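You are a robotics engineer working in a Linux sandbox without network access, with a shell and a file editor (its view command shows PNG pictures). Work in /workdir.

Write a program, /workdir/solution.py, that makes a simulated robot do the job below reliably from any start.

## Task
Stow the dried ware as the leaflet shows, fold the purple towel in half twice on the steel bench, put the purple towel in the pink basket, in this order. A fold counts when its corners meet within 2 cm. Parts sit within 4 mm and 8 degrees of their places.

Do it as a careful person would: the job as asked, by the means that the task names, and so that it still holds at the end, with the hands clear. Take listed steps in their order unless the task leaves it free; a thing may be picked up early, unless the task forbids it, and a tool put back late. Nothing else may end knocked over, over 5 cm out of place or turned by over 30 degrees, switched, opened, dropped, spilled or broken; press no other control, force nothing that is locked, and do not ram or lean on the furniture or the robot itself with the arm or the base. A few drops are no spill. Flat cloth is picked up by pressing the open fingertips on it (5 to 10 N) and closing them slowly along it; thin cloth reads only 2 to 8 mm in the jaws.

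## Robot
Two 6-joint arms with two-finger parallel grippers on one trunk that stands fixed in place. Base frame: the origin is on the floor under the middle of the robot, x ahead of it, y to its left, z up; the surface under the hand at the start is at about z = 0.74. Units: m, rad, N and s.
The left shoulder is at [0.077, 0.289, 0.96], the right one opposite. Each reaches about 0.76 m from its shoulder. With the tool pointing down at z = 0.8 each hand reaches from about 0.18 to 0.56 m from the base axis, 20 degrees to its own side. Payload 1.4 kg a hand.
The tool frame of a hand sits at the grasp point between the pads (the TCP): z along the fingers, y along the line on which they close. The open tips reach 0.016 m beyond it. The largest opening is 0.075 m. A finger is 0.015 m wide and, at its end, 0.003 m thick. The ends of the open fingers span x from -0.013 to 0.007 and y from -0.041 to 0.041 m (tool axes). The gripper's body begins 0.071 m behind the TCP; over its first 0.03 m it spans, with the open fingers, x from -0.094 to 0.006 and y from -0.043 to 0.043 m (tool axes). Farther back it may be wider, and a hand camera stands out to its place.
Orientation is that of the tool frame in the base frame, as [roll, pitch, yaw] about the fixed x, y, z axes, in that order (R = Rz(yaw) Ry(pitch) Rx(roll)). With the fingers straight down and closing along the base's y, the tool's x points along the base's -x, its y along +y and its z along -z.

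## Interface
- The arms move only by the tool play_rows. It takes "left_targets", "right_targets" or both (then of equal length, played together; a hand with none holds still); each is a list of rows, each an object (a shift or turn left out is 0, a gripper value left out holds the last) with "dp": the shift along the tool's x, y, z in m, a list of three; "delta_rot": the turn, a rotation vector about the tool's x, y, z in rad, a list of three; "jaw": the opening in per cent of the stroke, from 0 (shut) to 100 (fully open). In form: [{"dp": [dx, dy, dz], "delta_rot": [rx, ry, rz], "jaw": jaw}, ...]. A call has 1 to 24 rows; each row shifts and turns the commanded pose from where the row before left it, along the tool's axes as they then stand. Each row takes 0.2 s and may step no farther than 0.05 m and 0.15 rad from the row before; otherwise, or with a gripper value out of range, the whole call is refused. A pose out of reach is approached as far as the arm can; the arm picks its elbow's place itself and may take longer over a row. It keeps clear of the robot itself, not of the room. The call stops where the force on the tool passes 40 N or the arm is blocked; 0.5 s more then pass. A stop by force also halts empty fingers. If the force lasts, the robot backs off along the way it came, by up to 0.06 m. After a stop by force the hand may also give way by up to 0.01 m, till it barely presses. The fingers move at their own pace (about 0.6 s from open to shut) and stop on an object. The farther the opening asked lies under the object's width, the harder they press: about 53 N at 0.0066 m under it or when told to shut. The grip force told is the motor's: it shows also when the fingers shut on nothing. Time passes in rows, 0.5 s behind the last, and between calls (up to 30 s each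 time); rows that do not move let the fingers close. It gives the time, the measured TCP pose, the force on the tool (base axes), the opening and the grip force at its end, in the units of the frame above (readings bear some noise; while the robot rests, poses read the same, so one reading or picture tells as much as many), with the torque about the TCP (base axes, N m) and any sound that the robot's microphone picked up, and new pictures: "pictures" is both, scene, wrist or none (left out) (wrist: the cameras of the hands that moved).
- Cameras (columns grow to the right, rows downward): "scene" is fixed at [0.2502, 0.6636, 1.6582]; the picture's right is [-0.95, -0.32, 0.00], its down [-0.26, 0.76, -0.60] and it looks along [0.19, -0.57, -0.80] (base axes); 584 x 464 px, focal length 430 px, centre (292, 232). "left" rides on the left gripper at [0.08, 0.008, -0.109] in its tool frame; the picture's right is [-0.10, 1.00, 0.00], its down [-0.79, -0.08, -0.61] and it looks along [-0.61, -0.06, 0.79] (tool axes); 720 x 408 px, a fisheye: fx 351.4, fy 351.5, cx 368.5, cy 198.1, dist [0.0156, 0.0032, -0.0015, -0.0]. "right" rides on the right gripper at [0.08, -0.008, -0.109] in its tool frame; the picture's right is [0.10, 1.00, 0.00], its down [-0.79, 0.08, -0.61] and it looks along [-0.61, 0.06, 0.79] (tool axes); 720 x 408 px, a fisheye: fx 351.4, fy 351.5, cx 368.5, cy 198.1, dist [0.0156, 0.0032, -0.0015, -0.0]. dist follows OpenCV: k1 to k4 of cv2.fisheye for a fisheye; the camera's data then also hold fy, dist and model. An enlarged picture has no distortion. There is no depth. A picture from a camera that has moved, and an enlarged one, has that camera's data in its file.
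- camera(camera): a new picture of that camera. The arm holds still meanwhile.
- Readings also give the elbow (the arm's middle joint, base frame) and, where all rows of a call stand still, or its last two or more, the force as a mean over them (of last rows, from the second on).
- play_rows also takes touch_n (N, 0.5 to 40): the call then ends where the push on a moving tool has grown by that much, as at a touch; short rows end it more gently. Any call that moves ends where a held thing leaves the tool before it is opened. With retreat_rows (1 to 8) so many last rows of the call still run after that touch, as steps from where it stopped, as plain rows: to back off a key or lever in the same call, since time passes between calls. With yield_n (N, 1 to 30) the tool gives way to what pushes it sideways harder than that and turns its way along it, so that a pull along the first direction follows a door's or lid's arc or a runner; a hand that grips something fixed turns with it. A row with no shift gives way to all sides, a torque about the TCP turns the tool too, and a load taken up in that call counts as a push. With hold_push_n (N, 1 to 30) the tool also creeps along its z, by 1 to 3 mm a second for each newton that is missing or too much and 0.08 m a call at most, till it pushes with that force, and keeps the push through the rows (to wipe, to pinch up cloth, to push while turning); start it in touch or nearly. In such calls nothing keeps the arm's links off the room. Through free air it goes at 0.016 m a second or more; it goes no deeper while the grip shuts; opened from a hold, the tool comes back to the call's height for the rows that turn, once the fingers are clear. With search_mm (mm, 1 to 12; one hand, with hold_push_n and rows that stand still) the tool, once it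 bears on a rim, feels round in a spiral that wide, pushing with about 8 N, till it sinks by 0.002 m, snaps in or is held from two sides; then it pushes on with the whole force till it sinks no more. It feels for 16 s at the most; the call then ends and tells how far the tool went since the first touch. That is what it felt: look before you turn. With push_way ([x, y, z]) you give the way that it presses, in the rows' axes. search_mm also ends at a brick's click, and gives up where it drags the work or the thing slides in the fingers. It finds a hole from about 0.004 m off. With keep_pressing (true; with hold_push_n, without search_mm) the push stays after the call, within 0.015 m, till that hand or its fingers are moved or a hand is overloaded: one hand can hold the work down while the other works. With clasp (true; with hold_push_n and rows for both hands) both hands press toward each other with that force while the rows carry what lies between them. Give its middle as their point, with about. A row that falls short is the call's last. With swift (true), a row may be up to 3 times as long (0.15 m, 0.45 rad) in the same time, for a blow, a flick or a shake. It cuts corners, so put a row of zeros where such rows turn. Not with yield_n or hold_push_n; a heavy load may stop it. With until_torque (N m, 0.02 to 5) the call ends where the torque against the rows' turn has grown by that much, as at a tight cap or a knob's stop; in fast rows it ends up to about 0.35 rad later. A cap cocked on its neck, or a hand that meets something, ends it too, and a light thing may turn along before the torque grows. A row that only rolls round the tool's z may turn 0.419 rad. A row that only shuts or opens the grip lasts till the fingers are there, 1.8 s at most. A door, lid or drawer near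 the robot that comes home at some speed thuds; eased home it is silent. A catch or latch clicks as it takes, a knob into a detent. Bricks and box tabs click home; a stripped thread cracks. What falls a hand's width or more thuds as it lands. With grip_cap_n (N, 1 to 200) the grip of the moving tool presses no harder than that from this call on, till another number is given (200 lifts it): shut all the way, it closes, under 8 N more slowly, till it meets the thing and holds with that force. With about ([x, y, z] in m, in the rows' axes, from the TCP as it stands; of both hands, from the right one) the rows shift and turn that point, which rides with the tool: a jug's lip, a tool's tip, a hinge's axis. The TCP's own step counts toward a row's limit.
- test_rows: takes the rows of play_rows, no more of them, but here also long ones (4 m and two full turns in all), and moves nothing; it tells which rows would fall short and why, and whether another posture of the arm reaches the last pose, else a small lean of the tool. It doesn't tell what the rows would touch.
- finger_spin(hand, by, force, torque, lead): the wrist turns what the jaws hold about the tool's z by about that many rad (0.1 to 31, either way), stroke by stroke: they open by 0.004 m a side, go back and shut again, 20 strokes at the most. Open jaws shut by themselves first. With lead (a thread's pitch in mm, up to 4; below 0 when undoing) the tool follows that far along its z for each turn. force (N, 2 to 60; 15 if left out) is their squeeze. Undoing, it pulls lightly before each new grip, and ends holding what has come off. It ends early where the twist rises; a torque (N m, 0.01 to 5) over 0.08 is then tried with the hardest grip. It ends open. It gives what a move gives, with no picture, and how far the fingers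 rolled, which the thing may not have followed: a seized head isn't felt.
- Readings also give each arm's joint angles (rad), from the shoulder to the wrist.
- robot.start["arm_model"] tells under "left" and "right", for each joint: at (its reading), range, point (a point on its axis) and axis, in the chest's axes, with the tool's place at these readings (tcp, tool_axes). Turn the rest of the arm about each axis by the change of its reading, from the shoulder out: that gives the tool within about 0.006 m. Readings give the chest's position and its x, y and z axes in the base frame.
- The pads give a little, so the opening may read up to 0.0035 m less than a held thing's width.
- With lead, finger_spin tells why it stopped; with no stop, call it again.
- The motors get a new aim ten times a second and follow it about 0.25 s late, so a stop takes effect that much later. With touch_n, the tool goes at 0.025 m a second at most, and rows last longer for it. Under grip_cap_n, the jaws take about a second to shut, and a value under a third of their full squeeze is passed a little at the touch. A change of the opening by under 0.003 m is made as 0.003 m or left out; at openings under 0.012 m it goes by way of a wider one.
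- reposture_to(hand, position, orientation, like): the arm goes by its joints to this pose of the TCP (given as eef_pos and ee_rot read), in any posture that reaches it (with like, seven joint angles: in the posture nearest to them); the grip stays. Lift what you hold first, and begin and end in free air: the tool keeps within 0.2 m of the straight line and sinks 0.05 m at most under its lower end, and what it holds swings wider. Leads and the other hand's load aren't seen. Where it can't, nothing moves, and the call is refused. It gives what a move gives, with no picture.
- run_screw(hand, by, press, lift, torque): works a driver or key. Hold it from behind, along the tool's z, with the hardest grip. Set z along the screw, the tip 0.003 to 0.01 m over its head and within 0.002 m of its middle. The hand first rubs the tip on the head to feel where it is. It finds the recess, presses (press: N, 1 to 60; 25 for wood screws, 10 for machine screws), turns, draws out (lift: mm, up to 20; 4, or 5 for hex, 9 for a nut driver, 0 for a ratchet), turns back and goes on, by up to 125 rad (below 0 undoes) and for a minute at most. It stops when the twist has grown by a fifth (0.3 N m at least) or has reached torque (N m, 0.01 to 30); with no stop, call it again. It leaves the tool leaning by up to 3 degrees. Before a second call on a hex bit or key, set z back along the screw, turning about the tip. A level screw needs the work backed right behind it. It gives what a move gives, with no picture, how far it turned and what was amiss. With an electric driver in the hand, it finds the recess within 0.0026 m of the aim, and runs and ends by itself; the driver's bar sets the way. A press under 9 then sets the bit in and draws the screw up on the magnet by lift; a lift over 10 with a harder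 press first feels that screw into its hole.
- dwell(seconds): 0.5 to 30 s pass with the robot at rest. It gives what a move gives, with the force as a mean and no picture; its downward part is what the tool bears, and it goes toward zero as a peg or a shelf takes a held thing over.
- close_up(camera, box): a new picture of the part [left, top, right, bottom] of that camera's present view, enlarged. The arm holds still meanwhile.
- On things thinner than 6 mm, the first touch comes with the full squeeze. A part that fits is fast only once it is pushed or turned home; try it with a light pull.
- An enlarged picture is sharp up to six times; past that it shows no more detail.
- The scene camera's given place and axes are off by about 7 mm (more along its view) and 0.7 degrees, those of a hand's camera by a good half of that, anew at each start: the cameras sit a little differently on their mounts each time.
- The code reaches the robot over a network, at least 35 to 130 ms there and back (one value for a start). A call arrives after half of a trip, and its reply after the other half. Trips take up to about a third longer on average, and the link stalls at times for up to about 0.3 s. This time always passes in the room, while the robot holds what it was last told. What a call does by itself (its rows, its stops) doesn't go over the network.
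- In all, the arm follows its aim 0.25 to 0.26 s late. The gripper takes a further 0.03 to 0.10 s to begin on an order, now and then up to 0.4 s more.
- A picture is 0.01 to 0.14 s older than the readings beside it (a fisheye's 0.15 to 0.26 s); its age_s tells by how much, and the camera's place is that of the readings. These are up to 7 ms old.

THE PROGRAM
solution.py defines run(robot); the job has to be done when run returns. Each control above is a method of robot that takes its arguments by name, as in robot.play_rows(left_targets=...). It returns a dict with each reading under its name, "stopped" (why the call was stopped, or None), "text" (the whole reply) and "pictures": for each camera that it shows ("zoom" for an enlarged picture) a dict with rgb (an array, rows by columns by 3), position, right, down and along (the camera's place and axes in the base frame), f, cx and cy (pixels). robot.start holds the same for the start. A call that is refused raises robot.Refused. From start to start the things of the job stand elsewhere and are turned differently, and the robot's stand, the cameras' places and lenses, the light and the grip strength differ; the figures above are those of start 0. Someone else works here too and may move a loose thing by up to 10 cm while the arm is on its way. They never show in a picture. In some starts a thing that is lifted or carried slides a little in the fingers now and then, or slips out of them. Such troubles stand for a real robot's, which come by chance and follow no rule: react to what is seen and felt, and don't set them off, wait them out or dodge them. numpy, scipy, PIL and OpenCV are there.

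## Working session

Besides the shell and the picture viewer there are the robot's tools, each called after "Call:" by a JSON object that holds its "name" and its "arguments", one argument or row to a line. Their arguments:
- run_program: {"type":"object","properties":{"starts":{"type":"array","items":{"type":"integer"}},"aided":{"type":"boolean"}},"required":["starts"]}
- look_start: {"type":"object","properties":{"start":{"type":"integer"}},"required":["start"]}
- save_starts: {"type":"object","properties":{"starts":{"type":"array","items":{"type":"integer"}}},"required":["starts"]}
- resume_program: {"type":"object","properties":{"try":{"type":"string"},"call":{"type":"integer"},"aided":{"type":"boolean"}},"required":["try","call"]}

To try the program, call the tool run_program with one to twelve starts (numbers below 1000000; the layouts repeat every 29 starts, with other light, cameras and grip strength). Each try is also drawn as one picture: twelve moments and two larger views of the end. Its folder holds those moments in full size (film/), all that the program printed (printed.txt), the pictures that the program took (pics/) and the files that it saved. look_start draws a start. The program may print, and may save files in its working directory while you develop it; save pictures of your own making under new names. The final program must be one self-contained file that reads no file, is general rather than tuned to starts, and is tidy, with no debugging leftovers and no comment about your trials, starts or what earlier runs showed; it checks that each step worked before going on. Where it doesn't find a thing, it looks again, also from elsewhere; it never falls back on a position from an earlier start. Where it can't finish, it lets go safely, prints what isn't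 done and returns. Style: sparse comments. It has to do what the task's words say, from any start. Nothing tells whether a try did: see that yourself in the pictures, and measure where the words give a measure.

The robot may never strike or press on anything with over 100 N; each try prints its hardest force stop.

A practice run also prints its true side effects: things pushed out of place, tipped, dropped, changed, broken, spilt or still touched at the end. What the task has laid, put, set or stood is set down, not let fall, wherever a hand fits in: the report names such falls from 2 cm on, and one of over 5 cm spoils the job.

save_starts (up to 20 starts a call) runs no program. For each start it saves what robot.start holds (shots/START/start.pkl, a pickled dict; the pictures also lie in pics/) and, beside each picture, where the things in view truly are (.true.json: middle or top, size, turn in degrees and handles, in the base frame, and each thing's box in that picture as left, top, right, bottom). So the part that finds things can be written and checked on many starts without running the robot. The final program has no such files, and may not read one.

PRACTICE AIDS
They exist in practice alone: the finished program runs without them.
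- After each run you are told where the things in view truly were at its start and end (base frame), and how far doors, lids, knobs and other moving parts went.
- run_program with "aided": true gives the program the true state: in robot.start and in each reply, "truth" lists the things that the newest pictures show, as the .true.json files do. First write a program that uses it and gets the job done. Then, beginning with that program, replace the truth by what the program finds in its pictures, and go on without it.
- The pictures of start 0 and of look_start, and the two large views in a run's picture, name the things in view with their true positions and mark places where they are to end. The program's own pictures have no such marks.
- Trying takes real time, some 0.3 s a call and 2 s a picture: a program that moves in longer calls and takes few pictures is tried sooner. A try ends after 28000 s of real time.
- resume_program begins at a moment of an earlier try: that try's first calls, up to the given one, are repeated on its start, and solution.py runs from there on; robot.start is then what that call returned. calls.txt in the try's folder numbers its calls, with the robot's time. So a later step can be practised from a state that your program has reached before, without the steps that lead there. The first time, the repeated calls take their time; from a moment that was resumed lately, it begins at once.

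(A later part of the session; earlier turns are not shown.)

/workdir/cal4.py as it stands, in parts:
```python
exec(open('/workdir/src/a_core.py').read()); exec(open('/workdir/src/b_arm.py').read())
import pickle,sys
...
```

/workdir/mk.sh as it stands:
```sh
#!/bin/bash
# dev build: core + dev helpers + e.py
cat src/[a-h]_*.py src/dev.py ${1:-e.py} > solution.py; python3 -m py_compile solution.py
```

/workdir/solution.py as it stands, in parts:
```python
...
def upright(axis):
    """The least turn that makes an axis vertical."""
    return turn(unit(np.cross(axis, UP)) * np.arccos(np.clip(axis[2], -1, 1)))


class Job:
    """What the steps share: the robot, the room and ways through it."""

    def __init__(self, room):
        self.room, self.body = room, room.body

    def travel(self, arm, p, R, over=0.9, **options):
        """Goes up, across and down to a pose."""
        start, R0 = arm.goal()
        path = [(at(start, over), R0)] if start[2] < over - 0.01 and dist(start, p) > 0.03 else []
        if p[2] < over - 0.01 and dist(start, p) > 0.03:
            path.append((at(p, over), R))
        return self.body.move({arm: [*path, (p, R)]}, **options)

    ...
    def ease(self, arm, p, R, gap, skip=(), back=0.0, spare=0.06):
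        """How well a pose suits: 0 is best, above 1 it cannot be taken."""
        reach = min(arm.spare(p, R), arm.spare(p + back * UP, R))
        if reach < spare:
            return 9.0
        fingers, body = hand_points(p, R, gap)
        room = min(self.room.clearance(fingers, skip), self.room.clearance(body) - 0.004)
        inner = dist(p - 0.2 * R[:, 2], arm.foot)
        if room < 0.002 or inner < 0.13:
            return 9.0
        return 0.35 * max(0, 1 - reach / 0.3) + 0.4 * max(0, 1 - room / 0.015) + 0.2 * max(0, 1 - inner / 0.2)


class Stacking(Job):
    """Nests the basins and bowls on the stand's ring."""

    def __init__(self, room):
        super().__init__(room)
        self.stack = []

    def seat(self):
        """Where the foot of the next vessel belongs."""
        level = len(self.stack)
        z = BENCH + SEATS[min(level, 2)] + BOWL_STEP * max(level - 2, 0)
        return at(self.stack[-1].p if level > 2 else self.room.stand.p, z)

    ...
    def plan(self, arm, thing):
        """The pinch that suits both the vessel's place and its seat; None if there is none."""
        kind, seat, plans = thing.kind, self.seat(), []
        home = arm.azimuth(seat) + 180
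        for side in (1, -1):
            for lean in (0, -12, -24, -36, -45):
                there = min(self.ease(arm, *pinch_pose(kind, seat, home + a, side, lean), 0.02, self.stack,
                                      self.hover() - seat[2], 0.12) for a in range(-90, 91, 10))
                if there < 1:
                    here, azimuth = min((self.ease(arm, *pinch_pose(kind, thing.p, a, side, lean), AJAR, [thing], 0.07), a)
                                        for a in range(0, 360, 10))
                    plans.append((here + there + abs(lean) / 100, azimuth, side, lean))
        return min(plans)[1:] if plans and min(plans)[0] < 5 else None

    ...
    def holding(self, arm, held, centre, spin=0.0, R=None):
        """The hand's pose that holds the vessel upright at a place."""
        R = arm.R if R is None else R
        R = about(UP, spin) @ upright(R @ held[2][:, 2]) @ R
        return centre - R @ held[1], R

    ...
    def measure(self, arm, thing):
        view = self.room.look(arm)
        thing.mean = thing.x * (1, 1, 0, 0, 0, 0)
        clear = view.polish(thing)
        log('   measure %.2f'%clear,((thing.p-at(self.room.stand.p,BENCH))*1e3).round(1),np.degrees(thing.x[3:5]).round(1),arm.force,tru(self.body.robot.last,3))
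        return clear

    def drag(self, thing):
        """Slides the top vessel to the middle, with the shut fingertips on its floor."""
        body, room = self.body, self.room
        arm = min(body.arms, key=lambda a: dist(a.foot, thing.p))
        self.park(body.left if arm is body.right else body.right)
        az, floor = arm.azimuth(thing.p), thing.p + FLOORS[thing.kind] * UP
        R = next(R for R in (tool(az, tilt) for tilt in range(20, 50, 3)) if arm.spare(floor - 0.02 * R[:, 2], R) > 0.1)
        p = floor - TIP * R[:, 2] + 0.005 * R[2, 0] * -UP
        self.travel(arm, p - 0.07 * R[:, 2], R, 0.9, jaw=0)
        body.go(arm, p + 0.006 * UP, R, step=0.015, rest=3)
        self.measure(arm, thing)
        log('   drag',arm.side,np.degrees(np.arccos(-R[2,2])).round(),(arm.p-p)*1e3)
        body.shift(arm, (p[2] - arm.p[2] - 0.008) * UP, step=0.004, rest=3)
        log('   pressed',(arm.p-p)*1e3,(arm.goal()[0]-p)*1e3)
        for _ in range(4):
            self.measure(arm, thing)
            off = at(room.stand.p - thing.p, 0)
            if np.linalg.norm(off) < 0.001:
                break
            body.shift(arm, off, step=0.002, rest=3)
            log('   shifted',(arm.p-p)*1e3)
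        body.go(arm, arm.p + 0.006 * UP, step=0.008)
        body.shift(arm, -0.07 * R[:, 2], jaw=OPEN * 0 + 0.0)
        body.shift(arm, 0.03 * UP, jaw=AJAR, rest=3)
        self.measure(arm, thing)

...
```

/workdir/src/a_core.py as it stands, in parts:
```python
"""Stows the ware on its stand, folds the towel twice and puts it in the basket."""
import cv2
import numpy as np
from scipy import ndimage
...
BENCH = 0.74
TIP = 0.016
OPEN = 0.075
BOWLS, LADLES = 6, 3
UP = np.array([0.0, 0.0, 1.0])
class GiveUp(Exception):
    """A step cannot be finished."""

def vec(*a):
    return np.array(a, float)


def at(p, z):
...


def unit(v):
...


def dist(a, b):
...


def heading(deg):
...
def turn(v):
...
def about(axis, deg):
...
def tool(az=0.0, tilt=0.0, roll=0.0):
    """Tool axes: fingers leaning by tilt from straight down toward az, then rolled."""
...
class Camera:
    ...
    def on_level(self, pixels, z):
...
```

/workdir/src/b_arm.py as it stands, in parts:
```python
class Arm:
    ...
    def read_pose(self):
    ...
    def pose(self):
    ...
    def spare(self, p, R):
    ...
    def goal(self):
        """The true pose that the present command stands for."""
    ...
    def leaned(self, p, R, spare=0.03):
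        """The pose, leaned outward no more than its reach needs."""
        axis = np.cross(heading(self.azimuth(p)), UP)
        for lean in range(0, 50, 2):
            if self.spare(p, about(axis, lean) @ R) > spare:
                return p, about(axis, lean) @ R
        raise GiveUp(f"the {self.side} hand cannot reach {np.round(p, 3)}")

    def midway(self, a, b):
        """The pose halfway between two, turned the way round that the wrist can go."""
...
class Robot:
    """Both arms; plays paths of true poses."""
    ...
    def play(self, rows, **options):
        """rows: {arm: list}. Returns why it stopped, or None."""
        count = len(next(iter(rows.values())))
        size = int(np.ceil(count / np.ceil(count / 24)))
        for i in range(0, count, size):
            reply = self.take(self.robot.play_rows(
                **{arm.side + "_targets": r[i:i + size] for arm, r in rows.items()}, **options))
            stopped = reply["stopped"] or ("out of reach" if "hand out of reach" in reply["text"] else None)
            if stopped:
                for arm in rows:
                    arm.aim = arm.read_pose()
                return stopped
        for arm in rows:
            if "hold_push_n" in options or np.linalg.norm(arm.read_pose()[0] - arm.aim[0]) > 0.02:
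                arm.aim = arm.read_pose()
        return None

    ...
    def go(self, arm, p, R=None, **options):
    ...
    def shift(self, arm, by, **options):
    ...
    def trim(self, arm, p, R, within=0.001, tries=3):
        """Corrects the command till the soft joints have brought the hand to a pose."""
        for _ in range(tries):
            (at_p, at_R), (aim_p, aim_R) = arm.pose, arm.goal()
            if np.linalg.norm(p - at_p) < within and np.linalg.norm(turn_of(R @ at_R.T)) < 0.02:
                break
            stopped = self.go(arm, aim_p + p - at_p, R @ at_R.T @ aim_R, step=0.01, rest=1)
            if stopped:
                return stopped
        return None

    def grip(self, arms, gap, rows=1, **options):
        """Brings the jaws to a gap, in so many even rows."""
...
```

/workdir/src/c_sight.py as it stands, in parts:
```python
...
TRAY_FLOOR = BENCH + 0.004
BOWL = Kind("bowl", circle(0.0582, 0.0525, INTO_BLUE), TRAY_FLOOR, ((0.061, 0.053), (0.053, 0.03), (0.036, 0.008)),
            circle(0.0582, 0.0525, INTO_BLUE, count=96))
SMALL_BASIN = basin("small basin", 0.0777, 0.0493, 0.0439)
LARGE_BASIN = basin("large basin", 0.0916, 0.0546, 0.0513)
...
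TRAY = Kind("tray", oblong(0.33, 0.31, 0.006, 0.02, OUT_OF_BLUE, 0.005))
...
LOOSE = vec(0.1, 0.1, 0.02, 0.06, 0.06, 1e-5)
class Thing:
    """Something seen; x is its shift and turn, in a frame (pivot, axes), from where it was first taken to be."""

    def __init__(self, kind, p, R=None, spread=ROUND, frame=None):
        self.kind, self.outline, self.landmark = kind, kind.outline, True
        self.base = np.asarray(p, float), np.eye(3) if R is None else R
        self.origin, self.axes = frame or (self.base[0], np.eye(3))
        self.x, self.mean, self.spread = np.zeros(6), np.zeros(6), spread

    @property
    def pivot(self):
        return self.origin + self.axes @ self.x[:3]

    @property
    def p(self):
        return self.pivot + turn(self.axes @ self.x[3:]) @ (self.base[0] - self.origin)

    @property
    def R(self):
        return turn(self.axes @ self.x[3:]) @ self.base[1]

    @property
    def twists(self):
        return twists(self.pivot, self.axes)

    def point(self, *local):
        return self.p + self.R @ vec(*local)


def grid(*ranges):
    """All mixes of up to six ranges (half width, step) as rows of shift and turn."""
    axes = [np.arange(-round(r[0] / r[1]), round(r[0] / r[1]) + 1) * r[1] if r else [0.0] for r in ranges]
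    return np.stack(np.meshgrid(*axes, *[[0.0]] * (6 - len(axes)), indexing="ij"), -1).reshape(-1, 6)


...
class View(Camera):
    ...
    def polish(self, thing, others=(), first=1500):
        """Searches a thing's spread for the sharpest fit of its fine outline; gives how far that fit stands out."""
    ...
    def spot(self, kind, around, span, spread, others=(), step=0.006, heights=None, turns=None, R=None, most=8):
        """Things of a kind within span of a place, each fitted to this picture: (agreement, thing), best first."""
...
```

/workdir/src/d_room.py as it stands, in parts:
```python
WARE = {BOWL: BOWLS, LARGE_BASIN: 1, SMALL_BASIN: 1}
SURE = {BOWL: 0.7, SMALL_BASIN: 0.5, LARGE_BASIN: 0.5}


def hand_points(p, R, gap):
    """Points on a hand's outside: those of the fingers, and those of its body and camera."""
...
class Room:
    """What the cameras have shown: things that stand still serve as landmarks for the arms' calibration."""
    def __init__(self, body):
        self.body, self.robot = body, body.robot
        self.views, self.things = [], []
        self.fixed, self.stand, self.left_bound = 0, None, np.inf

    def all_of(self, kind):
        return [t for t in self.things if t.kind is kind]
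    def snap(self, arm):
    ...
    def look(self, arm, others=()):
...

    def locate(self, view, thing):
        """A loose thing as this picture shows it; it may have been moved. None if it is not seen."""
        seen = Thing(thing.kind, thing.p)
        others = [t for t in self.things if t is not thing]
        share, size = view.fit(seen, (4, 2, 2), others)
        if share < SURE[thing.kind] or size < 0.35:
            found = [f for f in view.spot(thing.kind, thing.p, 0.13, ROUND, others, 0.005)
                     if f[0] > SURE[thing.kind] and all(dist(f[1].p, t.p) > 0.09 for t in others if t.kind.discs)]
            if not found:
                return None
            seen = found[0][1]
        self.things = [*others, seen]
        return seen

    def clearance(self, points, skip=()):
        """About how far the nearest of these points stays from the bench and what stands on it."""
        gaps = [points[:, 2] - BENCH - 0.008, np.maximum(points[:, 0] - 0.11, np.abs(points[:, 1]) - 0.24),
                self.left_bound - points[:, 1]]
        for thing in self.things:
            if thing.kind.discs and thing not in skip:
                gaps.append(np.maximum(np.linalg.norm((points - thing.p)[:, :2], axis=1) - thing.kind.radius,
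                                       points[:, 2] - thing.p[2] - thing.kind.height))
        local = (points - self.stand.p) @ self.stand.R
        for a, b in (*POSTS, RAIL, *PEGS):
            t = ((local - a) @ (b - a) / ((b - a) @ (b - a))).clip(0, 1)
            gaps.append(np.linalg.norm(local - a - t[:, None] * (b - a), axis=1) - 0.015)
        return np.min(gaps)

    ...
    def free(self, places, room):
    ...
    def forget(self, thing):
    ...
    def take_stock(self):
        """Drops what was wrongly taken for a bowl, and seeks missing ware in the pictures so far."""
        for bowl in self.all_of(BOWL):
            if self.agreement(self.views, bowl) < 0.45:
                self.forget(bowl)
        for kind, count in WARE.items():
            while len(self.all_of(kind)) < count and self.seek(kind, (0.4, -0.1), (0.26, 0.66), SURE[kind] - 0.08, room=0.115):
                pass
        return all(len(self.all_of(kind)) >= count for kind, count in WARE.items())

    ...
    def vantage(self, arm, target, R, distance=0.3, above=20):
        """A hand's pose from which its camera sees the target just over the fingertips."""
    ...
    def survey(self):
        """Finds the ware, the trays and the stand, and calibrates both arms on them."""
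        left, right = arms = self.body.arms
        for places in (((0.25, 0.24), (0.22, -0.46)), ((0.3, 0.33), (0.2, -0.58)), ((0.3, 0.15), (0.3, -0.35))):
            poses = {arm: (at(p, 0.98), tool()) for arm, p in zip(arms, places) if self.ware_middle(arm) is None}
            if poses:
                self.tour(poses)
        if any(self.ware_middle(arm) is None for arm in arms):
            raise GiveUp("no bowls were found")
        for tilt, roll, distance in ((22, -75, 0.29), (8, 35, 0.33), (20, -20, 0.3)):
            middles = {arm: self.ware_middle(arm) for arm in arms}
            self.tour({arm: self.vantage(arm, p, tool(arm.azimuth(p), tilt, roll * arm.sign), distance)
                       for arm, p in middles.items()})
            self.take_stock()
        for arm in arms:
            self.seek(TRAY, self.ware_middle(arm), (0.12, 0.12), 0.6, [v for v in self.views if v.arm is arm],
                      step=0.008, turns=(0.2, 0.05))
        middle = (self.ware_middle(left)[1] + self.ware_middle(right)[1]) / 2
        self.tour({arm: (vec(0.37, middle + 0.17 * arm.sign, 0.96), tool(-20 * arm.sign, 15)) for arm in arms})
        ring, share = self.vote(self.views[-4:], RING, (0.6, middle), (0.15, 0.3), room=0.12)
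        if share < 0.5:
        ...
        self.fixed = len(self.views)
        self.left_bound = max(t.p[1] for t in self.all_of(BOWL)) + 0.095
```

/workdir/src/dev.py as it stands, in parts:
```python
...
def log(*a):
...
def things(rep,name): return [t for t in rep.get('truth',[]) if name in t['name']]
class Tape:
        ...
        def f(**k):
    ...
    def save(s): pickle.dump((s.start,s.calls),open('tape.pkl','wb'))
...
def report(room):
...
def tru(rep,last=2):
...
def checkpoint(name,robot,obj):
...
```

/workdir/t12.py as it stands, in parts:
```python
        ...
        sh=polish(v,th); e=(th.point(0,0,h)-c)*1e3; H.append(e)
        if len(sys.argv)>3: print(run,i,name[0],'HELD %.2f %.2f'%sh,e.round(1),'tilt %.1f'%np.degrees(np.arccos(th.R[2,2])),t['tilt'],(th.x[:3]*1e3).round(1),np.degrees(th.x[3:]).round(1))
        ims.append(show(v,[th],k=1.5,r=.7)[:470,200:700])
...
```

```bash
cd /workdir && python3 - <<'E'
import re
s=open('src/a_core.py').read()
s=s.replace('''def vec(*a):''','''class Again(Exception):
    """An attempt went wrong; it may work after a new look."""


def vec(*a):''',1)
s=s.replace('import cv2\n','from contextlib import suppress\n\nimport cv2\n',1)
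open('src/a_core.py','w').write(s)

s=open('src/b_arm.py').read()
s=s.replace('raise GiveUp(f"the {self.side} hand cannot reach','raise Again(f"the {self.side} hand cannot reach')
s=s.replace('''"""rows: {arm: list}. Returns why it stopped, or None."""''','''"""rows: {arm: list}. Tells whether it ended at a touch that was asked for; other stops raise Again."""''')
s=s.replace('''                    arm.aim = arm.read_pose()
                return stopped
''','''                    arm.aim = arm.read_pose()
                if "touch_n" in options and "touch" in stopped:
                    return True
                raise Again(stopped)
''')
s=s.replace('''                arm.aim = arm.read_pose()
        return None

    def move''','''                arm.aim = arm.read_pose()
        return False

    def move''')
s=s.replace('''            stopped = self.go(arm, aim_p + p - at_p, R @ at_R.T @ aim_R, step=0.01, rest=1)
            if stopped:
                return stopped
        return None
''','''            self.go(arm, aim_p + p - at_p, R @ at_R.T @ aim_R, step=0.01, rest=1)
''')
open('src/b_arm.py','w').write(s)

s=open('src/d_room.py').read()
a=s.index('    def locate(self'); b=s.index('    def clearance')
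s=s[:a]+'''    def locate(self, view, kind, around, span=0.14):
        """A vessel that is not on the list, at or near a place, as this picture shows it; or None."""
        seen = Thing(kind, around, spread=STANDING)
        if view.polish(seen, self.things) > CLEAR[kind] and seen.tilt < 3.5 and self.free(seen.p, 0.09):
            return seen
        for _, guess in view.spot(kind, at(around, BENCH + 0.01), span, LOOSE, self.things, heights=(0.01, 0.01), most=5):
            seen = Thing(kind, guess.p, guess.R, ASKEW)
            if self.free(seen.p, 0.09) and view.polish(seen, self.things) > CLEAR[kind]:
                return seen
        return None

    def ground(self, p, radius):
        """The height of the flat support under a disc; None if the disc lies over an edge or the towel."""
        if len(self.cloth) and np.linalg.norm(self.cloth - p[:2], axis=1).min() < radius + 0.015:
            return None
        plates = [(t, vec(0, 0, 0), vec(0.17, 0.16), TRAY_FLOOR) for t in self.all_of(TRAY)]
        for thing, middle, half, z in [*plates, (self.stand, vec(0, -0.1245, 0), vec(0.098, 0.2225), BENCH + 0.005)]:
            beyond = (np.abs((p - thing.p) @ thing.R - middle)[:2] - half).max()
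            if beyond < radius + 0.004:
                return z if beyond < -radius - 0.012 else None
        return BENCH

'''+s[b:]
s=s.replace('''SURE = {BOWL: 0.7, SMALL_BASIN: 0.5, LARGE_BASIN: 0.5}
''','''SURE = {BOWL: 0.62, SMALL_BASIN: 0.42, LARGE_BASIN: 0.42}
CLEAR = {BOWL: 0.47, SMALL_BASIN: 0.21, LARGE_BASIN: 0.21}
STANDING, ASKEW = vec(0.004, 0.004, 0.001, 0.015, 0.015, 1e-5), vec(0.004, 0.004, 0.005, 0.08, 0.08, 1e-5)
''').replace("SURE[kind] - 0.08","SURE[kind]")
s=s.replace('''        self.fixed, self.stand, self.left_bound = 0, None, np.inf
''','''        self.fixed, self.stand, self.left_bound = 0, None, np.inf
        self.cloth = np.zeros((0, 2))
''')
s=s.replace('''        self.left_bound = max(t.p[1] for t in self.all_of(BOWL)) + 0.095''','''        self.left_bound = max(t.p[1] for t in self.all_of(BOWL)) + 0.095
        cloth = np.concatenate([v.on_level(np.argwhere(purple(v.rgb)[::4, ::4])[:, ::-1] * 4, BENCH + 0.01)[:, :2]
                                for v in self.views[-2:]])
        self.cloth = cloth[np.linalg.norm(cloth - np.median(cloth, axis=0), axis=1) < 0.22] if len(cloth) else cloth''')
open('src/d_room.py','w').write(s)

s=open('src/c_sight.py').read()
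s=s.replace('''    @property
    def twists(self):
        return twists(self.pivot''','''    @property
    def tilt(self):
        return np.degrees(np.arccos(min(self.R[2, 2], 1)))

    @property
    def twists(self):
        return twists(self.pivot''')
s=s.replace('''def grid(*ranges):''','''def purple(rgb):
    r, g, b = np.moveaxis(cv2.GaussianBlur(rgb, (0, 0), 1).astype(np.float32) + 4, -1, 0)
    return cv2.morphologyEx(((r > 1.2 * g) & (b > 1.5 * g) & (b > 1.1 * r)).astype(np.uint8), cv2.MORPH_OPEN, np.ones((3, 3))) > 0


def grid(*ranges):''')
open('src/c_sight.py','w').write(s)
E
cat > src/e_ware.py <<'E'


# For a pinch on the rim: its radius and height, the slope of the wall, how deep the tips go, and the mass.
PINCH = {BOWL: (0.0595, 0.053, 22, 0.009, 0.2),
         SMALL_BASIN: (0.0745, 0.05, 42, 0.02, 0.1),
         LARGE_BASIN: (0.0885, 0.056, 42, 0.024, 0.15)}
ORDER = [LARGE_BASIN, SMALL_BASIN] + [BOWL] * BOWLS
SEATS = 0.008, 0.012, 0.016
BOWL_STEP = 0.0105
FLOORS = {BOWL: 0.009, SMALL_BASIN: 0.004, LARGE_BASIN: 0.004}
AJAR = 0.032
TRIES = 5


def upright(axis):
    """The least turn that makes an axis vertical."""
    return turn(unit(np.cross(axis, UP)) * np.arccos(np.clip(axis[2], -1, 1)))


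def limited(v, most):
    return v * min(1, most / (np.linalg.norm(v) + 1e-12))


def pinch_pose(thing, azimuth, side, lean):
    """The hand's pose for a pinch on the rim of a vessel."""
    radius, height, slope, depth, _ = PINCH[thing.kind]
    square = tool(azimuth + 180, slope, 90 * side)
    R = square @ about((0, 1, 0), lean)
    p = radius * heading(azimuth) + height * UP + depth * square[:, 2] - TIP * R[:, 2] + 0.003 * R[:, 0]
    tipped = upright(thing.R[:, 2]).T if thing.tilt > 2 else np.eye(3)
    return thing.p + tipped @ p, tipped @ R


class Job:
    """What the steps share: the robot, the room and ways through it."""

    def __init__(self, room):
        self.room, self.body = room, room.body

    def other(self, arm):
        return self.body.left if arm is self.body.right else self.body.right

    def nearest_arm(self, p):
        return min(self.body.arms, key=lambda arm: dist(arm.foot, p))

    def travel(self, arm, p, R, over=0.9, **options):
        """Goes up, across and down to a pose."""
        start, R0 = arm.goal()
        path = [(at(start, over), R0)] if start[2] < over - 0.01 and dist(start, p) > 0.03 else []
        if p[2] < over - 0.01 and dist(start, p) > 0.03:
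            path.append((at(p, over), R))
        self.body.move({arm: [*path, (p, R)]}, **options)

    def park(self, arm, **options):
        if dist(arm.p, (0.26, 0.33 * arm.sign)) > 0.02:
            self.travel(arm, vec(0.26, 0.33 * arm.sign, 0.97), tool(), 0.95, **options)

    def withdraw(self, arm):
        """Lets go where the hand is, and backs out along the fingers."""
        arm.burden, arm.aim = 0, arm.read_pose()
        with suppress(Again):
            self.body.grip([arm], min(arm.gap + 0.012, OPEN))
        for way in (-0.04 * arm.R[:, 2], 0.04 * UP):
            with suppress(Again):
                self.body.shift(arm, way, step=0.012)

    def view_of(self, arm, target, aside=0, distance=0.27):
        """Takes the hand's camera to a place from which it sees a target."""
        self.park(self.other(arm))
        for tilt in range(10, 71, 10):
            p, R = self.room.vantage(arm, target, tool(arm.azimuth(target) + aside, tilt), distance)
            if self.ease(arm, p, R, OPEN) < 1 and p[2] > 0.88:
                self.travel(arm, p, R, 0.93, jaw=OPEN, rest=3)
                return self.room.look(arm)
        return None

    def ease(self, arm, p, R, gap, skip=(), back=0.0, spare=0.06):
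        """How well a pose suits: 0 is best, above 1 it cannot be taken."""
        reach = min(arm.spare(p, R), arm.spare(p + back * UP, R))
        if reach < spare:
            return 9.0
        fingers, body = hand_points(p, R, gap)
        room = min(self.room.clearance(fingers, skip), self.room.clearance(body) - 0.004)
        inner = dist(p - 0.2 * R[:, 2], arm.foot)
        if room < 0.002 or inner < 0.13:
            return 9.0
        return 0.35 * max(0, 1 - reach / 0.3) + 0.4 * max(0, 1 - room / 0.015) + 0.2 * max(0, 1 - inner / 0.2)


class Stacking(Job):
    """Nests the basins and bowls on the stand's ring."""

    def __init__(self, room):
        super().__init__(room)
        self.stack = []
        self.last_seen = room.stand.p

    def seat(self):
        """Where the foot of the next vessel belongs."""
        axis, level = self.room.stand.p, len(self.stack)
        if level < 3:
            return at(axis, BENCH + SEATS[level])
        top = self.stack[-1].p
        z = 0.7 * top[2] + 0.3 * (BENCH + SEATS[2] + BOWL_STEP * (level - 3))
        return at(top + limited(at(axis - top, 0), 0.0015), z + BOWL_STEP)

    def hover(self):
        return max([BENCH + 0.04] + [t.p[2] + t.kind.height for t in self.stack]) + 0.012

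    def plan(self, arm, thing, seat):
        """The pinch that suits both the vessel's place and its seat; None if there is none."""
        seated, home, plans = Thing(thing.kind, seat), arm.azimuth(seat) + 180, []
        for side in (1, -1):
            for lean in (0, -12, -24, -36, -45):
                there = min(self.ease(arm, *pinch_pose(seated, home + a, side, lean), 0.02, self.stack,
                                      self.hover() - seat[2], 0.12) for a in range(-90, 91, 10))
                if there < 1:
                    here, azimuth = min((self.ease(arm, *pinch_pose(thing, a, side, lean), AJAR, [thing], 0.07), a)
                                        for a in range(0, 360, 10))
                    plans.append((here + there + abs(lean) / 100, azimuth, side, lean))
        return min(plans)[1:] if plans and min(plans)[0] < 5 else None

    def spare_places(self, kind, near):
        """Free flat places for a vessel between the robot and the stand, the nearest first."""
        room, places = self.room, []
        for x in np.arange(0.27, room.stand.p[0] - 0.04, 0.02):
            for y in np.arange(-0.5, 0.3, 0.02) + room.stand.p[1]:
                z = room.ground(vec(x, y, 0), kind.discs[-1][0])
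                if z and all(dist((x, y), t.p) > t.kind.radius + kind.radius + 0.02 for t in room.things if t.kind.discs):
                    places.append(vec(x, y, z))
        return sorted(places, key=lambda p: dist(p, near))

    def route(self, thing):
        """The arm that takes a vessel, and where to: its seat or, if that is too far, within the other arm's reach."""
        arm, seat = self.nearest_arm(thing.p), self.seat()
        for hand in (arm, self.other(arm)):
            if self.plan(hand, thing, seat):
                return hand, seat, True
        for place in self.spare_places(thing.kind, self.other(arm).foot)[:120:4]:
            if self.plan(arm, thing, place) and self.plan(self.other(arm), Thing(thing.kind, place), seat):
                return arm, place, False
        raise GiveUp(f"a {thing.kind.name} is out of reach")

    def relocate(self, view, thing):
        """Replaces a listed vessel by what this picture shows of it."""
        self.room.forget(thing)
        self.last_seen = thing.p
        seen = self.room.locate(view, thing.kind, thing.p)
        if seen is None:
            raise Again("it is not where it was")
        self.room.things.append(seen)
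        log('   moved %.1f tilt %.1f' % (1e3 * dist(seen.p, thing.p), seen.tilt))
        return seen

    def in_hand(self, arm, view, held):
        """The held vessel's pose in the hand, measured anew."""
        (p, R), (kind, offset, axes) = view.hand, held
        fits = []
        for spread, first in ((vec(0.0015, 0.0012, 0.0015, 0.04, 0.04, 0.02), 1500), (vec(0.003, 0.0015, 0.004, 0.12, 0.15, 0.03), 12000),
                              (vec(0.005, 0.002, 0.006, 0.12, 0.4, 0.05), 30000)):
            thing = Thing(kind, p + R @ offset, R @ axes, spread, (p + 0.01 * R[:, 2], R))
            fits.append((view.polish(thing, first=first) - 0.01 * len(fits), thing))
            if fits[-1][0] > CLEAR[kind]:
                break
        clear, thing = max(fits, key=lambda f: f[0])
        log('   in hand', np.round([f[0] for f in fits], 2), (thing.x[:3] * 1e3).round(1), np.degrees(thing.x[3:]).round(1), 'tilt %.1f' % thing.tilt, arm.gap)
        if arm.gap < 0.0012 or clear < 0.6 * CLEAR[kind]:
            raise Again("it is not in the hand")
        return kind, R.T @ (thing.p - p), R.T @ thing.R

    def pick(self, arm, thing, seat):
        body, room = self.body, self.room
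        for _ in range(4):
            pinch = self.plan(arm, thing, seat)
            log('plan', thing.kind.name, arm.side, pinch, body.reply['time_s'])
            if pinch is None:
                raise Again("there is no pinch for it")
            p, R = pinch_pose(thing, *pinch)
            self.travel(arm, p - 0.035 * R[:, 2] + 0.025 * UP, R, 0.88, jaw=AJAR, rest=3)
            before, thing = thing, self.relocate(room.look(arm), thing)
            if dist(before.p, thing.p) < 0.012:
                break
        p, R = pinch_pose(thing, *pinch)
        body.go(arm, p - 0.02 * R[:, 2], R, step=0.02, rest=3)
        before, thing = thing, self.relocate(room.snap(arm), thing)
        if dist(before.p, thing.p) > 0.006:
            raise Again("it was moved")
        p, R = pinch_pose(thing, *pinch)
        body.trim(arm, p - 0.02 * R[:, 2], R, 0.002, 1)
        body.shift(arm, 0.02 * R[:, 2], step=0.008, rest=1)
        body.trim(arm, p, R, 0.001, 2)
        log('   miss', (R.T @ (arm.p - p) * 1e3).round(1))
        p, R = arm.pose
        room.forget(thing)
        body.grip([arm], 0.012, 2)
        body.grip([arm], 0)
        arm.burden = PINCH[thing.kind][4]
        body.shift(arm, 0.015 * UP, step=0.008, rest=3)
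        return self.in_hand(arm, room.snap(arm), (thing.kind, R.T @ (thing.p - p), R.T @ thing.R))

    def holding(self, arm, held, centre, spin=0.0, R=None):
        """The hand's pose that holds the vessel upright at a place."""
        R = arm.R if R is None else R
        R = about(UP, spin) @ upright(R @ held[2][:, 2]) @ R
        return centre - R @ held[1], R

    def carried(self, arm, held):
        p, R = arm.pose
        return Thing(held[0], p + R @ held[1], R @ held[2])

    def best_spin(self, arm, held, seat, high):
        cost, spin = min((self.ease(arm, *self.holding(arm, held, seat, s), 0.02, self.stack, high - seat[2], 0.02)
                          + abs(s) / 2000, s) for s in range(-180, 180, 4))
        if cost > 5:
            raise Again("it sits badly in the hand")
        return spin

    def carry(self, arm, held, seat, high):
        """Brings a vessel over its seat, as low as the things on the way allow."""
        low = BENCH + 0.072
        first = self.holding(arm, held, at(self.carried(arm, held).p, low))
        last = self.holding(arm, held, at(seat, high), self.best_spin(arm, held, seat, high))
        before = last[0] - 0.1 * heading(arm.azimuth(seat)) * (high > low), last[1]
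        middle = arm.midway(first, before)
        middle = self.holding(arm, held, at(middle[0] + middle[1] @ held[1], max(high, low)), R=middle[1])
        self.body.move({arm: [first, middle, before, last]}, step=0.03, angle=0.1, rest=3)
        return self.in_hand(arm, self.room.look(arm, [self.carried(arm, held)]), held)

    def set_down(self, arm, held, seat, nested):
        """Lets a vessel go just above its seat, where the outer finger is still clear of the rim below."""
        body, room, kind = self.body, self.room, held[0]
        away = unit(at(seat - arm.p, 0))
        tight = nested and kind is SMALL_BASIN
        seat = seat + (0.007 * UP + 0.002 * away if tight else 0.003 * UP if nested and kind is BOWL else 0.0015 * UP)
        p, R = self.holding(arm, held, seat + 0.007 * UP)
        body.trim(arm, at(p, arm.p[2]), R, 0.002, 1)
        body.shift(arm, (p[2] - arm.p[2]) * UP, step=0.012, rest=1)
        body.trim(arm, p, R, 0.001, 2)
        held = self.in_hand(arm, room.snap(arm), held)
        body.trim(arm, *self.holding(arm, held, seat), 0.001, 3)
        log('   near ', ((self.carried(arm, held).p - at(room.stand.p, BENCH)) * 1e3).round(1), arm.force, tru(body.reply))
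        body.shift(arm, -0.002 * away * (not tight), jaw=arm.gap + (0.006 if tight else 0.012), rest=1)
        log('   open ', ((self.carried(arm, held).p - at(room.stand.p, BENCH)) * 1e3).round(1), arm.force, tru(body.reply))
        arm.burden = 0
        body.shift(arm, -(PINCH[kind][3] + 0.012) * arm.R[:, 2], step=0.006)
        log('   back ', 'away', away[:2].round(2), arm.force, tru(body.reply))
        body.shift(arm, 0.035 * UP - 0.005 * arm.R[:, 2], jaw=AJAR, rest=3)

    def measure(self, arm, kind, around, view=None):
        """The vessel that lies at a place in the stack, or None."""
        under = self.stack[:len(self.stack)]
        thing = Thing(kind, around, spread=vec(0.004, 0.004, 0.002, 0.03, 0.03, 1e-5) if kind is BOWL else STANDING)
        view = view or self.room.look(arm, [thing])
        clear = view.polish(thing)
        log('   measure %.2f' % clear, ((thing.p - at(self.room.stand.p, BENCH)) * 1e3).round(1), 'tilt %.1f' % thing.tilt, tru(self.body.robot.last, 3))
        thing.landmark = False
        return thing if clear > 0.8 * CLEAR[kind] else None

    def remeasure(self, arm):
        top = self.stack[-1]
        seen = self.measure(arm, top.kind, top.p)
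        if seen is None:
            raise Again("the top of the stack is not seen")
        self.stack[-1] = self.room.things[self.room.things.index(top)] = seen
        return at(self.room.stand.p - seen.p, 0)

    def centre(self):
        """Slides the top vessel to the middle, with the shut fingertips on its floor."""
        body, top = self.body, self.stack[-1]
        arm = self.nearest_arm(top.p)
        self.park(self.other(arm))
        floor = top.p + FLOORS[top.kind] * UP
        R = next((R for R in (tool(arm.azimuth(floor), tilt) for tilt in range(20, 50, 3))
                  if arm.spare(floor - 0.02 * R[:, 2], R) > 0.1), tool(arm.azimuth(floor), 50))
        p = floor - TIP * R[:, 2] - 0.005 * R[2, 0] * UP
        self.travel(arm, p - 0.08 * R[:, 2], R, max(0.9, self.hover() + 0.03), jaw=0)
        body.go(arm, p + 0.006 * UP, R, step=0.015, rest=1)
        body.shift(arm, (p[2] - arm.p[2] - 0.005) * UP, step=0.004, rest=3)
        for _ in range(5):
            off = self.remeasure(arm)
            log('   drag', (arm.p - p) * 1e3, arm.force)
            if np.linalg.norm(off) < 0.0012:
                break
            body.shift(arm, limited(off, 0.012), step=0.002, rest=3)
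        body.go(arm, arm.p + 0.006 * UP, step=0.008)
        body.shift(arm, -0.075 * R[:, 2])
        body.shift(arm, 0.03 * UP, jaw=AJAR, rest=3)
        self.remeasure(arm)

    def add(self, thing):
        self.stack.append(thing)
        self.room.things.append(thing)

    def seek(self, kind):
        """Looks for a vessel that is not where it should be: on the stack, where it was last, then everywhere."""
        room, seat = self.room, self.seat()
        arm = self.nearest_arm(seat)
        if dist(self.last_seen, seat) < 0.15 and (view := self.view_of(arm, seat + 0.04 * UP, distance=0.22)):
            seen = self.measure(arm, kind, seat, view)
            if seen and seen.p[2] > seat[2] - 0.005 and seen.tilt < 12:
                return self.add(seen)
        sweep = [vec(x, y + room.stand.p[1], BENCH) for x in (0.3, 0.52) for y in (-0.55, -0.3, -0.05, 0.2)]
        sweep.sort(key=lambda p: dist(p, self.last_seen))
        for place, aside in [(self.last_seen, 0), (self.last_seen, 40), *[(p, 0) for p in sweep]]:
            view = self.view_of(self.nearest_arm(place), at(place, BENCH + 0.04), aside)
            if view and (seen := room.locate(view, kind, at(place, BENCH), 0.25)):
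                log('   found', seen.p, seen.tilt)
                return room.things.append(seen)
        raise GiveUp(f"a {kind.name} was not found")

    def loose(self, kind):
        return [t for t in self.room.all_of(kind) if t not in self.stack]

    def put_back(self, arm):
        """After a mishap: lowers what may still be in the fingers till it stands, and lets go."""
        self.last_seen = at(arm.p, BENCH) if arm.burden else self.last_seen
        if arm.burden and arm.gap > 0.0012:
            with suppress(Again):
                self.body.shift(arm, (BENCH + 0.045 - arm.p[2]) * UP, step=0.005, touch_n=8)
        self.withdraw(arm)

    def take_one(self, kind):
        """One attempt to bring a vessel of this kind to the stack, or nearer to it."""
        room = self.room
        if len(self.loose(kind)) < ORDER[len(self.stack):].count(kind):
            return self.seek(kind)
        thing = min(self.loose(kind), key=lambda t: dist(t.p, room.stand.p) - (t.p[1] < 0))
        arm, seat, nested = self.route(thing)
        self.park(self.other(arm))
        try:
            held = self.pick(arm, thing, seat)
            held = self.carry(arm, held, seat, self.hover() if nested else BENCH + 0.072)
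            self.set_down(arm, held, seat, nested)
        except Again:
            self.put_back(arm)
            raise
        self.last_seen = seat
        if nested:
            seen = self.measure(arm, kind, seat)
            if seen and seen.p[2] > seat[2] - 0.005:
                self.add(seen)
        elif seen := room.locate(room.look(arm), kind, seat):
            room.things.append(seen)

    def is_true(self):
        top = self.stack[-1]
        return dist(top.p, self.room.stand.p) < 0.0025 and top.tilt < 5

    def run(self):
        for level, kind in enumerate(ORDER):
            for _ in range(3 * TRIES):
                try:
                    if len(self.stack) == level:
                        self.take_one(kind)
                    elif self.is_true():
                        break
                    else:
                        self.centre()
                except Again as why:
                    log('   AGAIN', why)
                    for arm in self.body.arms:
                        if arm.p[2] < 0.87:
                            self.withdraw(arm)
            if len(self.stack) == level:
                raise GiveUp(f"a {kind.name} could not be stacked")
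E
cat > e.py <<'E'
def run(robot):
  robot=Tape(robot)
  try:
    b=Robot(robot); L,R=b.arms; room=Room(b); t0=time.process_time()
    room.survey(); report(room); log(time.process_time()-t0,b.reply['time_s'],len(room.cloth))
    for c in robot.calls: tru(c[2])
    st=Stacking(room); st.run(); log('END',tru(robot.last,9),b.reply['time_s'])
    try: checkpoint('stacked',robot,st)
    except Exception as e: log('ck',e)
  finally: robot.save()
E
./mk.sh; grep -n "touch" runs/00[5-9]*/printed.txt runs/00[1-9]*/log.txt 2>/dev/null | head -5 | cut -c1-250; du -sh runs; df -h /workdir | tail -1
```

```text
runs/006_start1/log.txt:6:   8.1 touch l [ 0.2728 -0.0791  0.7662] err [-0.5  0.1 -0.4] [ 0.1 -0.  -0. ] F [-0.2  1.3 -1.2] gap 0.0251 0.0 stopped in row 6 (left hand): the force on the tool changed by as much as was asked; the commanded pose now lie
runs/006_start1/log.txt:7:   8.1 touch r [ 0.3024 -0.3437  0.8025] err [ -21.2 -121.6   27.5] [ 0.8 -8.5 -0.9] F [ 0.6 -0.1 -0.1] gap 0.0244 0.1 stopped in row 6 (left hand): the force on the tool changed by as much as was asked; the commanded pose n
runs/006_start1/log.txt:53:  21.4 touch l [ 0.2712 -0.0808  0.761 ] err [-0.2  0.3  1. ] [-0.   0.1  0. ] F [ 0.1 -0.8  3.5] gap 0.0036 13.0 stopped in row 11 (right hand): the force on the tool changed by as much as was asked; the commanded pose now
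runs/006_start1/log.txt:54:  21.4 touch r [ 0.3074 -0.3442  0.777 ] err [0.2 0.1 0.2] [-0.  -0.1  0.1] F [ 1.5 -0.5  0.4] gap 0.0244 0.1 stopped in row 11 (right hand): the force on the tool changed by as much as was asked; the commanded pose now lie
1.3G	runs
/dev/vda        252G  3.2G   79G   4% /
```

```bash
cd /workdir && sed -i 's/if "touch_n" in options and "touch" in stopped:/if "as much as was asked" in stopped:/' src/b_arm.py && ./mk.sh
```

```text
(no output)
```

Call:
{"name": "run_program", "arguments": {
  "starts": [0,6,7,1,9],
  "aided": true
}}

```text
start 0: the program ran to its end; ended at 382 s after 251 calls; force stops 0; side effects: none; picture: runs/014_start0/film.png
truly, at the start (base frame, m): ware stand middle [0.595, -0.131, 0.881], turned -90.0 degrees; large nesting basin middle [0.422, -0.582, 0.773], turned -90.0 degrees; small nesting basin middle [0.265, -0.445, 0.77], turned -90.0 degrees; blue-rimmed rice bowl middle [0.35, 0.26, 0.771], turned -90.0 degrees; blue-rimmed rice bowl middle [0.239, 0.361, 0.771], turned -90.0 degrees; blue-rimmed rice bowl middle [0.239, 0.159, 0.771], turned -90.0 degrees; blue-rimmed rice bowl middle [0.461, 0.361, 0.771], turned -90.0 degrees; blue-rimmed rice bowl middle [0.461, 0.159, 0.771], turned -90.0 degrees; blue-rimmed rice bowl middle [0.24, -0.618, 0.771], turned -90.0 degrees; short ladle middle [0.579, -0.52, 0.753], turned -90.0 degrees; short ladle middle [0.635, -0.56, 0.753], turned 90.0 degrees; short ladle middle [0.691, -0.52, 0.753], turned -90.0 degrees; purple towel middle [0.312, -0.138, 0.755], its own corners [[0.365, -0.178, 0.741], [0.337, -0.082, 0.741], [0.228, -0.046, 0.742], [0.27, -0.294, 0.745]], 45% lying open; steel bench top [0.57, -0.33, 0.74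], turned -90.0 degrees; ware basket top [0.621, 0.234, 0.744], turned -90.0 degrees; blue draining tray middle [0.35, -0.52, 0.745], turned -90.0 degrees
truly, at the end (base frame, m): ware stand middle [0.595, -0.131, 0.881], turned -90.0 degrees; large nesting basin middle [0.595, -0.006, 0.777], turned -3.0 degrees; small nesting basin middle [0.595, -0.007, 0.778], turned 21.0 degrees; blue-rimmed rice bowl middle [0.596, -0.005, 0.805], turned 180.0 degrees; blue-rimmed rice bowl middle [0.596, -0.005, 0.836], turned 141.0 degrees; blue-rimmed rice bowl middle [0.596, -0.005, 0.824], turned 45.0 degrees; blue-rimmed rice bowl middle [0.596, -0.005, 0.814], turned -135.0 degrees; blue-rimmed rice bowl middle [0.596, -0.005, 0.793], turned -30.0 degrees; blue-rimmed rice bowl middle [0.596, -0.005, 0.782], turned 110.0 degrees; short ladle middle [0.579, -0.52, 0.753], turned -90.0 degrees; short ladle middle [0.635, -0.56, 0.753], turned 90.0 degrees; short ladle middle [0.691, -0.52, 0.753], turned -90.0 degrees; purple towel middle [0.312, -0.138, 0.755], its own corners [[0.365, -0.178, 0.741], [0.337, -0.082, 0.741], [0.228, -0.046, 0.742], [0.27, -0.294, 0.745]], 45% lying open; steel bench top [0.57, -0.33, 0.74], turned -90.0 degrees; ware basket top [0.621, 0.234, 0.744], turned -90.0 degrees; pink basket middle [0.621, 0.234, 0.757], turned -90.0 degrees

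start 6: the simulator could not run this start; take another

start 7: the simulator could not run this start; take another

start 1: the program ran to its end; ended at 733 s after 476 calls; force stops 0; side effects: none; picture: runs/014_start1/film.png
truly, at the start (base frame, m): ware stand middle [0.645, -0.081, 0.881], turned -90.0 degrees; large nesting basin middle [0.472, -0.532, 0.773], turned -90.0 degrees; small nesting basin middle [0.315, -0.395, 0.77], turned -90.0 degrees; blue-rimmed rice bowl middle [0.4, 0.31, 0.771], turned -90.0 degrees; blue-rimmed rice bowl middle [0.289, 0.411, 0.771], turned -90.0 degrees; blue-rimmed rice bowl middle [0.289, 0.209, 0.771], turned -90.0 degrees; blue-rimmed rice bowl middle [0.511, 0.411, 0.771], turned -90.0 degrees; blue-rimmed rice bowl middle [0.511, 0.209, 0.771], turned -90.0 degrees; blue-rimmed rice bowl middle [0.29, -0.568, 0.771], turned -90.0 degrees; short ladle middle [0.629, -0.47, 0.753], turned -90.0 degrees; short ladle middle [0.685, -0.51, 0.753], turned 90.0 degrees; short ladle middle [0.741, -0.47, 0.753], turned -90.0 degrees; purple towel middle [0.362, -0.088, 0.755], its own corners [[0.415, -0.128, 0.741], [0.387, -0.032, 0.741], [0.278, 0.004, 0.742], [0.32, -0.244, 0.745]], 45% lying open; steel bench top [0.62, -0.28, 0.74], turned -90.0 degrees; ware basket top [0.685, 0.272, 0.744], turned -93.0 degrees; blue draining tray middle [0.4, -0.47, 0.745], turned -90.0 degrees
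truly, at the end (base frame, m): ware stand middle [0.645, -0.081, 0.881], turned -90.0 degrees; large nesting basin middle [0.646, 0.044, 0.777], turned -5.0 degrees; small nesting basin middle [0.646, 0.044, 0.778], turned 22.0 degrees; blue-rimmed rice bowl middle [0.647, 0.043, 0.806], turned 163.0 degrees; blue-rimmed rice bowl middle [0.647, 0.043, 0.842], turned 142.0 degrees; blue-rimmed rice bowl middle [0.647, 0.043, 0.829], turned 42.0 degrees; blue-rimmed rice bowl middle [0.647, 0.043, 0.818], turned -146.0 degrees; blue-rimmed rice bowl middle [0.647, 0.043, 0.794], turned -33.0 degrees; blue-rimmed rice bowl middle [0.646, 0.043, 0.782], turned 67.0 degrees; short ladle middle [0.629, -0.47, 0.753], turned -90.0 degrees; short ladle middle [0.685, -0.51, 0.753], turned 90.0 degrees; short ladle middle [0.741, -0.47, 0.753], turned -90.0 degrees; purple towel middle [0.362, -0.088, 0.755], its own corners [[0.415, -0.128, 0.741], [0.387, -0.032, 0.741], [0.278, 0.004, 0.742], [0.32, -0.244, 0.745]], 45% lying open; steel bench top [0.62, -0.28, 0.74], turned -90.0 degrees; ware basket top [0.685, 0.272, 0.744], turned -93.0 degrees; pink basket middle [0.685, 0.272, 0.757], turned -93.0 degrees

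start 9: the simulator could not run this start; take another
```

```bash
cd /workdir; ls -d runs/014*; ls runs/014_start6 runs/014_start7 2>/dev/null | head -20; grep -v "in hand\|miss" runs/014_start0/log.txt | cut -c1-150 | tail -n +5; grep -c . runs/014_start1/log.txt; grep  "plan\|AGAIN\|STOP\|END\|found" runs/014_start1/log.txt | cut -c1-200
```

```text
runs/014_start0
runs/014_start1
runs/014_start6
runs/014_start7
runs/014_start9
runs/014_start6:
log.txt
pics
printed.txt
solution.py

runs/014_start7:
log.txt
pics
printed.txt
solution.py
8.117570723 23.5 1978
plan large basin right (70, 1, 0) 28.8
   moved 0.4 tilt 0.5
   moved 2.4 tilt 0.7
   near  [-0.9  0.8  8.7] [-3.4 -2.6 -0.6] L(0 1 8|1)
   open  [-0.9  0.9  9.1] [ 2.5  2.3 -0.3] L(0 1 8|0)
   back  away [ 0.98 -0.18] [-2.7 -3.2  0. ] L(0 1 8|0)
   measure 0.26 [0.7 1.8 8.3] tilt 0.5 L(0 1 8|0)
plan small basin right (50, 1, 0) 62.7
   moved 1.1 tilt 0.2
   moved 2.4 tilt 0.6
   near  [ 2.5 -0.7 19.2] [-4.  -3.2 -0.4] L(0 1 8|0) S(3 -2 20|1)
   open  [ 3.4 -1.4 19.9] [2.4 2.9 0.8] L(0 1 8|0) S(6 -3 15|1)
   back  away [ 0.98 -0.19] [ 3.2  3.8 -0.5] L(0 1 8|0) S(-3 -0 12|1)
   measure 0.27 [-2.5 -0.7 11.6] tilt 0.1 L(0 -0 8|0) S(-3 -0 12|0)
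   measure 0.31 [ 0.3  4.  10.2] tilt 0.4 L(0 -0 8|0) S(-1 1 12|0)
   drag [ 2.1756  0.9388 -0.0619] [1.8 1.2 8.5]
   measure 0.30 [ 0.6  2.8 10.3] tilt 0.6 L(0 -0 8|0) S(0 1 12|0)
   drag [ 2.6467 -0.389   0.2805] [1.7 1.8 6.8]
   measure 0.31 [ 1.3  3.1 10.5] tilt 0.4 L(0 -0 8|0) S(0 1 12|0)
   drag [ 2.9878 -0.3414  0.3771] [-7.  -1.9  4.2]
   measure 0.29 [ 1.2  2.3 10.6] tilt 0.5 L(0 -0 8|0) S(0 1 12|0)
   drag [ 2.7749 -1.2373  0.4885] [2.4 3.1 6. ]
   measure 0.28 [ 1.3  1.3 10.7] tilt 0.5 L(0 -0 8|0) S(0 1 12|0)
   drag [ 2.7522 -2.3987  0.4395] [4.  4.7 6.1]
   measure 0.28 [ 0.1 -0.6 11. ] tilt 0.3 L(0 1 8|0) S(0 -0 12|0)
plan bowl right (20, 1, 0) 122.4
   moved 0.5 tilt 0.6
   moved 2.6 tilt 0.4
   near  [-0.5 -0.4 18.6] [ 0.7  0.5 -1.6] S(0 -0 12|0) B(1 2 21|1)
   open  [ 0.4 -0.9 17.5] [2.5 2.1 0.2] S(0 -0 12|0) B(1 2 17|0)
   back  away [0.74 0.67] [2.9 2.1 0.3] S(0 -0 12|0) B(1 2 17|0)
   measure 0.68 [ 0.7  0.3 16.2] tilt 0.6 L(0 1 8|0) S(0 -0 12|0) B(1 2 17|0)
plan bowl left (90, 1, 0) 167.4
   moved 0.6 tilt 0.4
   moved 1.2 tilt 0.4
   STOP play_rows stopped in row 7 (left hand): the held thing left the tool; the commanded pose is now the measured one
   AGAIN stopped in row 7 (left hand): the held thing left the tool; the commanded pose is now the measured one
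   found [0.4585 0.1842 0.7406] 0.6070342884796773
plan bowl left (90, 1, 0) 191.3
   moved 1.3 tilt 0.2
   moved 0.6 tilt 0.2
   near  [ 1.1  1.4 28. ] [ 2.1  0.4 -1.7] B(1 2 17|0) B(1 2 30|1)
   open  [ 0.7  1.5 28.2] [ 3.5 -1.7 -0.4] B(1 2 16|0) B(1 2 28|0)
   back  away [ 0.62 -0.78] [ 1.7 -0.5 -0.2] B(1 2 16|0) B(1 2 28|0)
   measure 0.68 [-0.6  1.4 26.1] tilt 1.2 S(0 -0 12|0) B(1 2 16|0) B(1 2 28|0)
plan bowl left (250, -1, 0) 225.2
   moved 0.6 tilt 0.4
   moved 2.3 tilt 0.3
   near  [ 0.3  0.1 38.2] [ 3.8 -2.8 -0.4] B(1 2 27|0) B(1 2 41|1)
   open  [ 1.3 -0.1 39.1] [ 3.3 -2.4  0.1] B(1 2 27|0) B(1 2 39|0)
   back  away [ 0.92 -0.38] [ 3.4 -3.6  0.8] B(1 2 27|0) B(1 2 39|0)
   measure 0.70 [ 1.1  0.3 38.3] tilt 0.5 B(1 2 16|0) B(1 2 27|0) B(1 2 39|0)
plan bowl left (200, -1, 0) 262.8
   moved 0.5 tilt 0.3
   moved 1.0 tilt 0.3
   near  [-0.1 -1.3 50.7] [ 1.6 -1.  -1.4] B(1 2 39|0) B(2 3 52|1)
   open  [ 0.3 -1.  51.8] [ 4.5 -4.1 -1.5] B(1 2 39|0) B(1 2 48|0)
   back  away [ 0.9  -0.43] [ 3.3 -2.2 -0.6] B(1 2 39|0) B(1 2 48|0)
   measure 0.71 [ 0.8  0.5 46.5] tilt 0.6 B(1 2 27|0) B(1 2 39|0) B(1 2 48|0)
plan bowl left (20, 1, 0) 301.1
   moved 1.3 tilt 0.5
   moved 2.6 tilt 1.0
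   near  [ 0.1 -1.3 59.7] [ 4.2 -1.3  1.7] B(1 2 48|1) B(-1 -0 62|0)
   open  [-1.9 -0.4 59.5] [ 4.  -2.2  0. ] B(1 2 48|0) B(1 2 57|0)
   back  away [ 0.93 -0.38] [ 4.8 -2.7  0.5] B(1 2 48|0) B(1 2 57|0)
   measure 0.70 [-0.   0.5 57.3] tilt 0.7 B(1 2 39|0) B(1 2 48|0) B(1 2 57|0)
plan bowl left (280, -1, 0) 340.8
   moved 1.0 tilt 0.6
   moved 0.5 tilt 0.2
   near  [ 0.1 -0.8 70.4] [-3.2  2.7 -1.2] B(1 2 57|0) B(2 2 71|1)
   open  [ 3.3  0.3 70.2] [ 4.1 -2.4 -1.2] B(1 2 57|0) B(1 2 69|1)
   back  away [ 0.85 -0.52] [ 0.1  0.2 -1.8] B(1 2 57|0) B(1 2 69|1)
   measure 0.72 [ 1.1 -0.9 66.8] tilt 0.9 B(1 2 47|0) B(1 2 57|0) B(1 2 69|1)
END L(0 1 8|0) S(0 -0 12|0) B(1 2 16|0) B(1 2 27|0) B(1 2 39|0) B(1 2 47|0) B(1 2 57|0) B(1 2 69|1) 381.8
checkpoint stacked 251
254
plan large basin right (80, 1, 0) 28.4
plan large basin right (90, 1, 0) 32.0
plan small basin right (70, 1, 0) 60.8
plan bowl right (0, 1, -36) 182.6
plan bowl left (100, 1, 0) 478.2
plan bowl left (260, -1, 0) 542.1
plan bowl left (200, -1, 0) 582.6
plan bowl left (30, 1, 0) 618.4
   STOP play_rows stopped in row 17 (left hand): the held thing left the tool; the commanded pose is now the measured one
   AGAIN stopped in row 17 (left hand): the held thing left the tool; the commanded pose is now the measured one
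   found [0.3994 0.1889 0.743 ] 0.502879955113256
plan bowl left (70, 1, 0) 649.5
plan bowl left (270, -1, 0) 689.9
END L(1 1 8|0) S(1 1 12|0) B(1 -1 16|0) B(2 -1 28|0) B(2 -1 40|1) B(2 -1 51|1) B(2 -1 62|1) B(2 -1 75|1) 732.4
```

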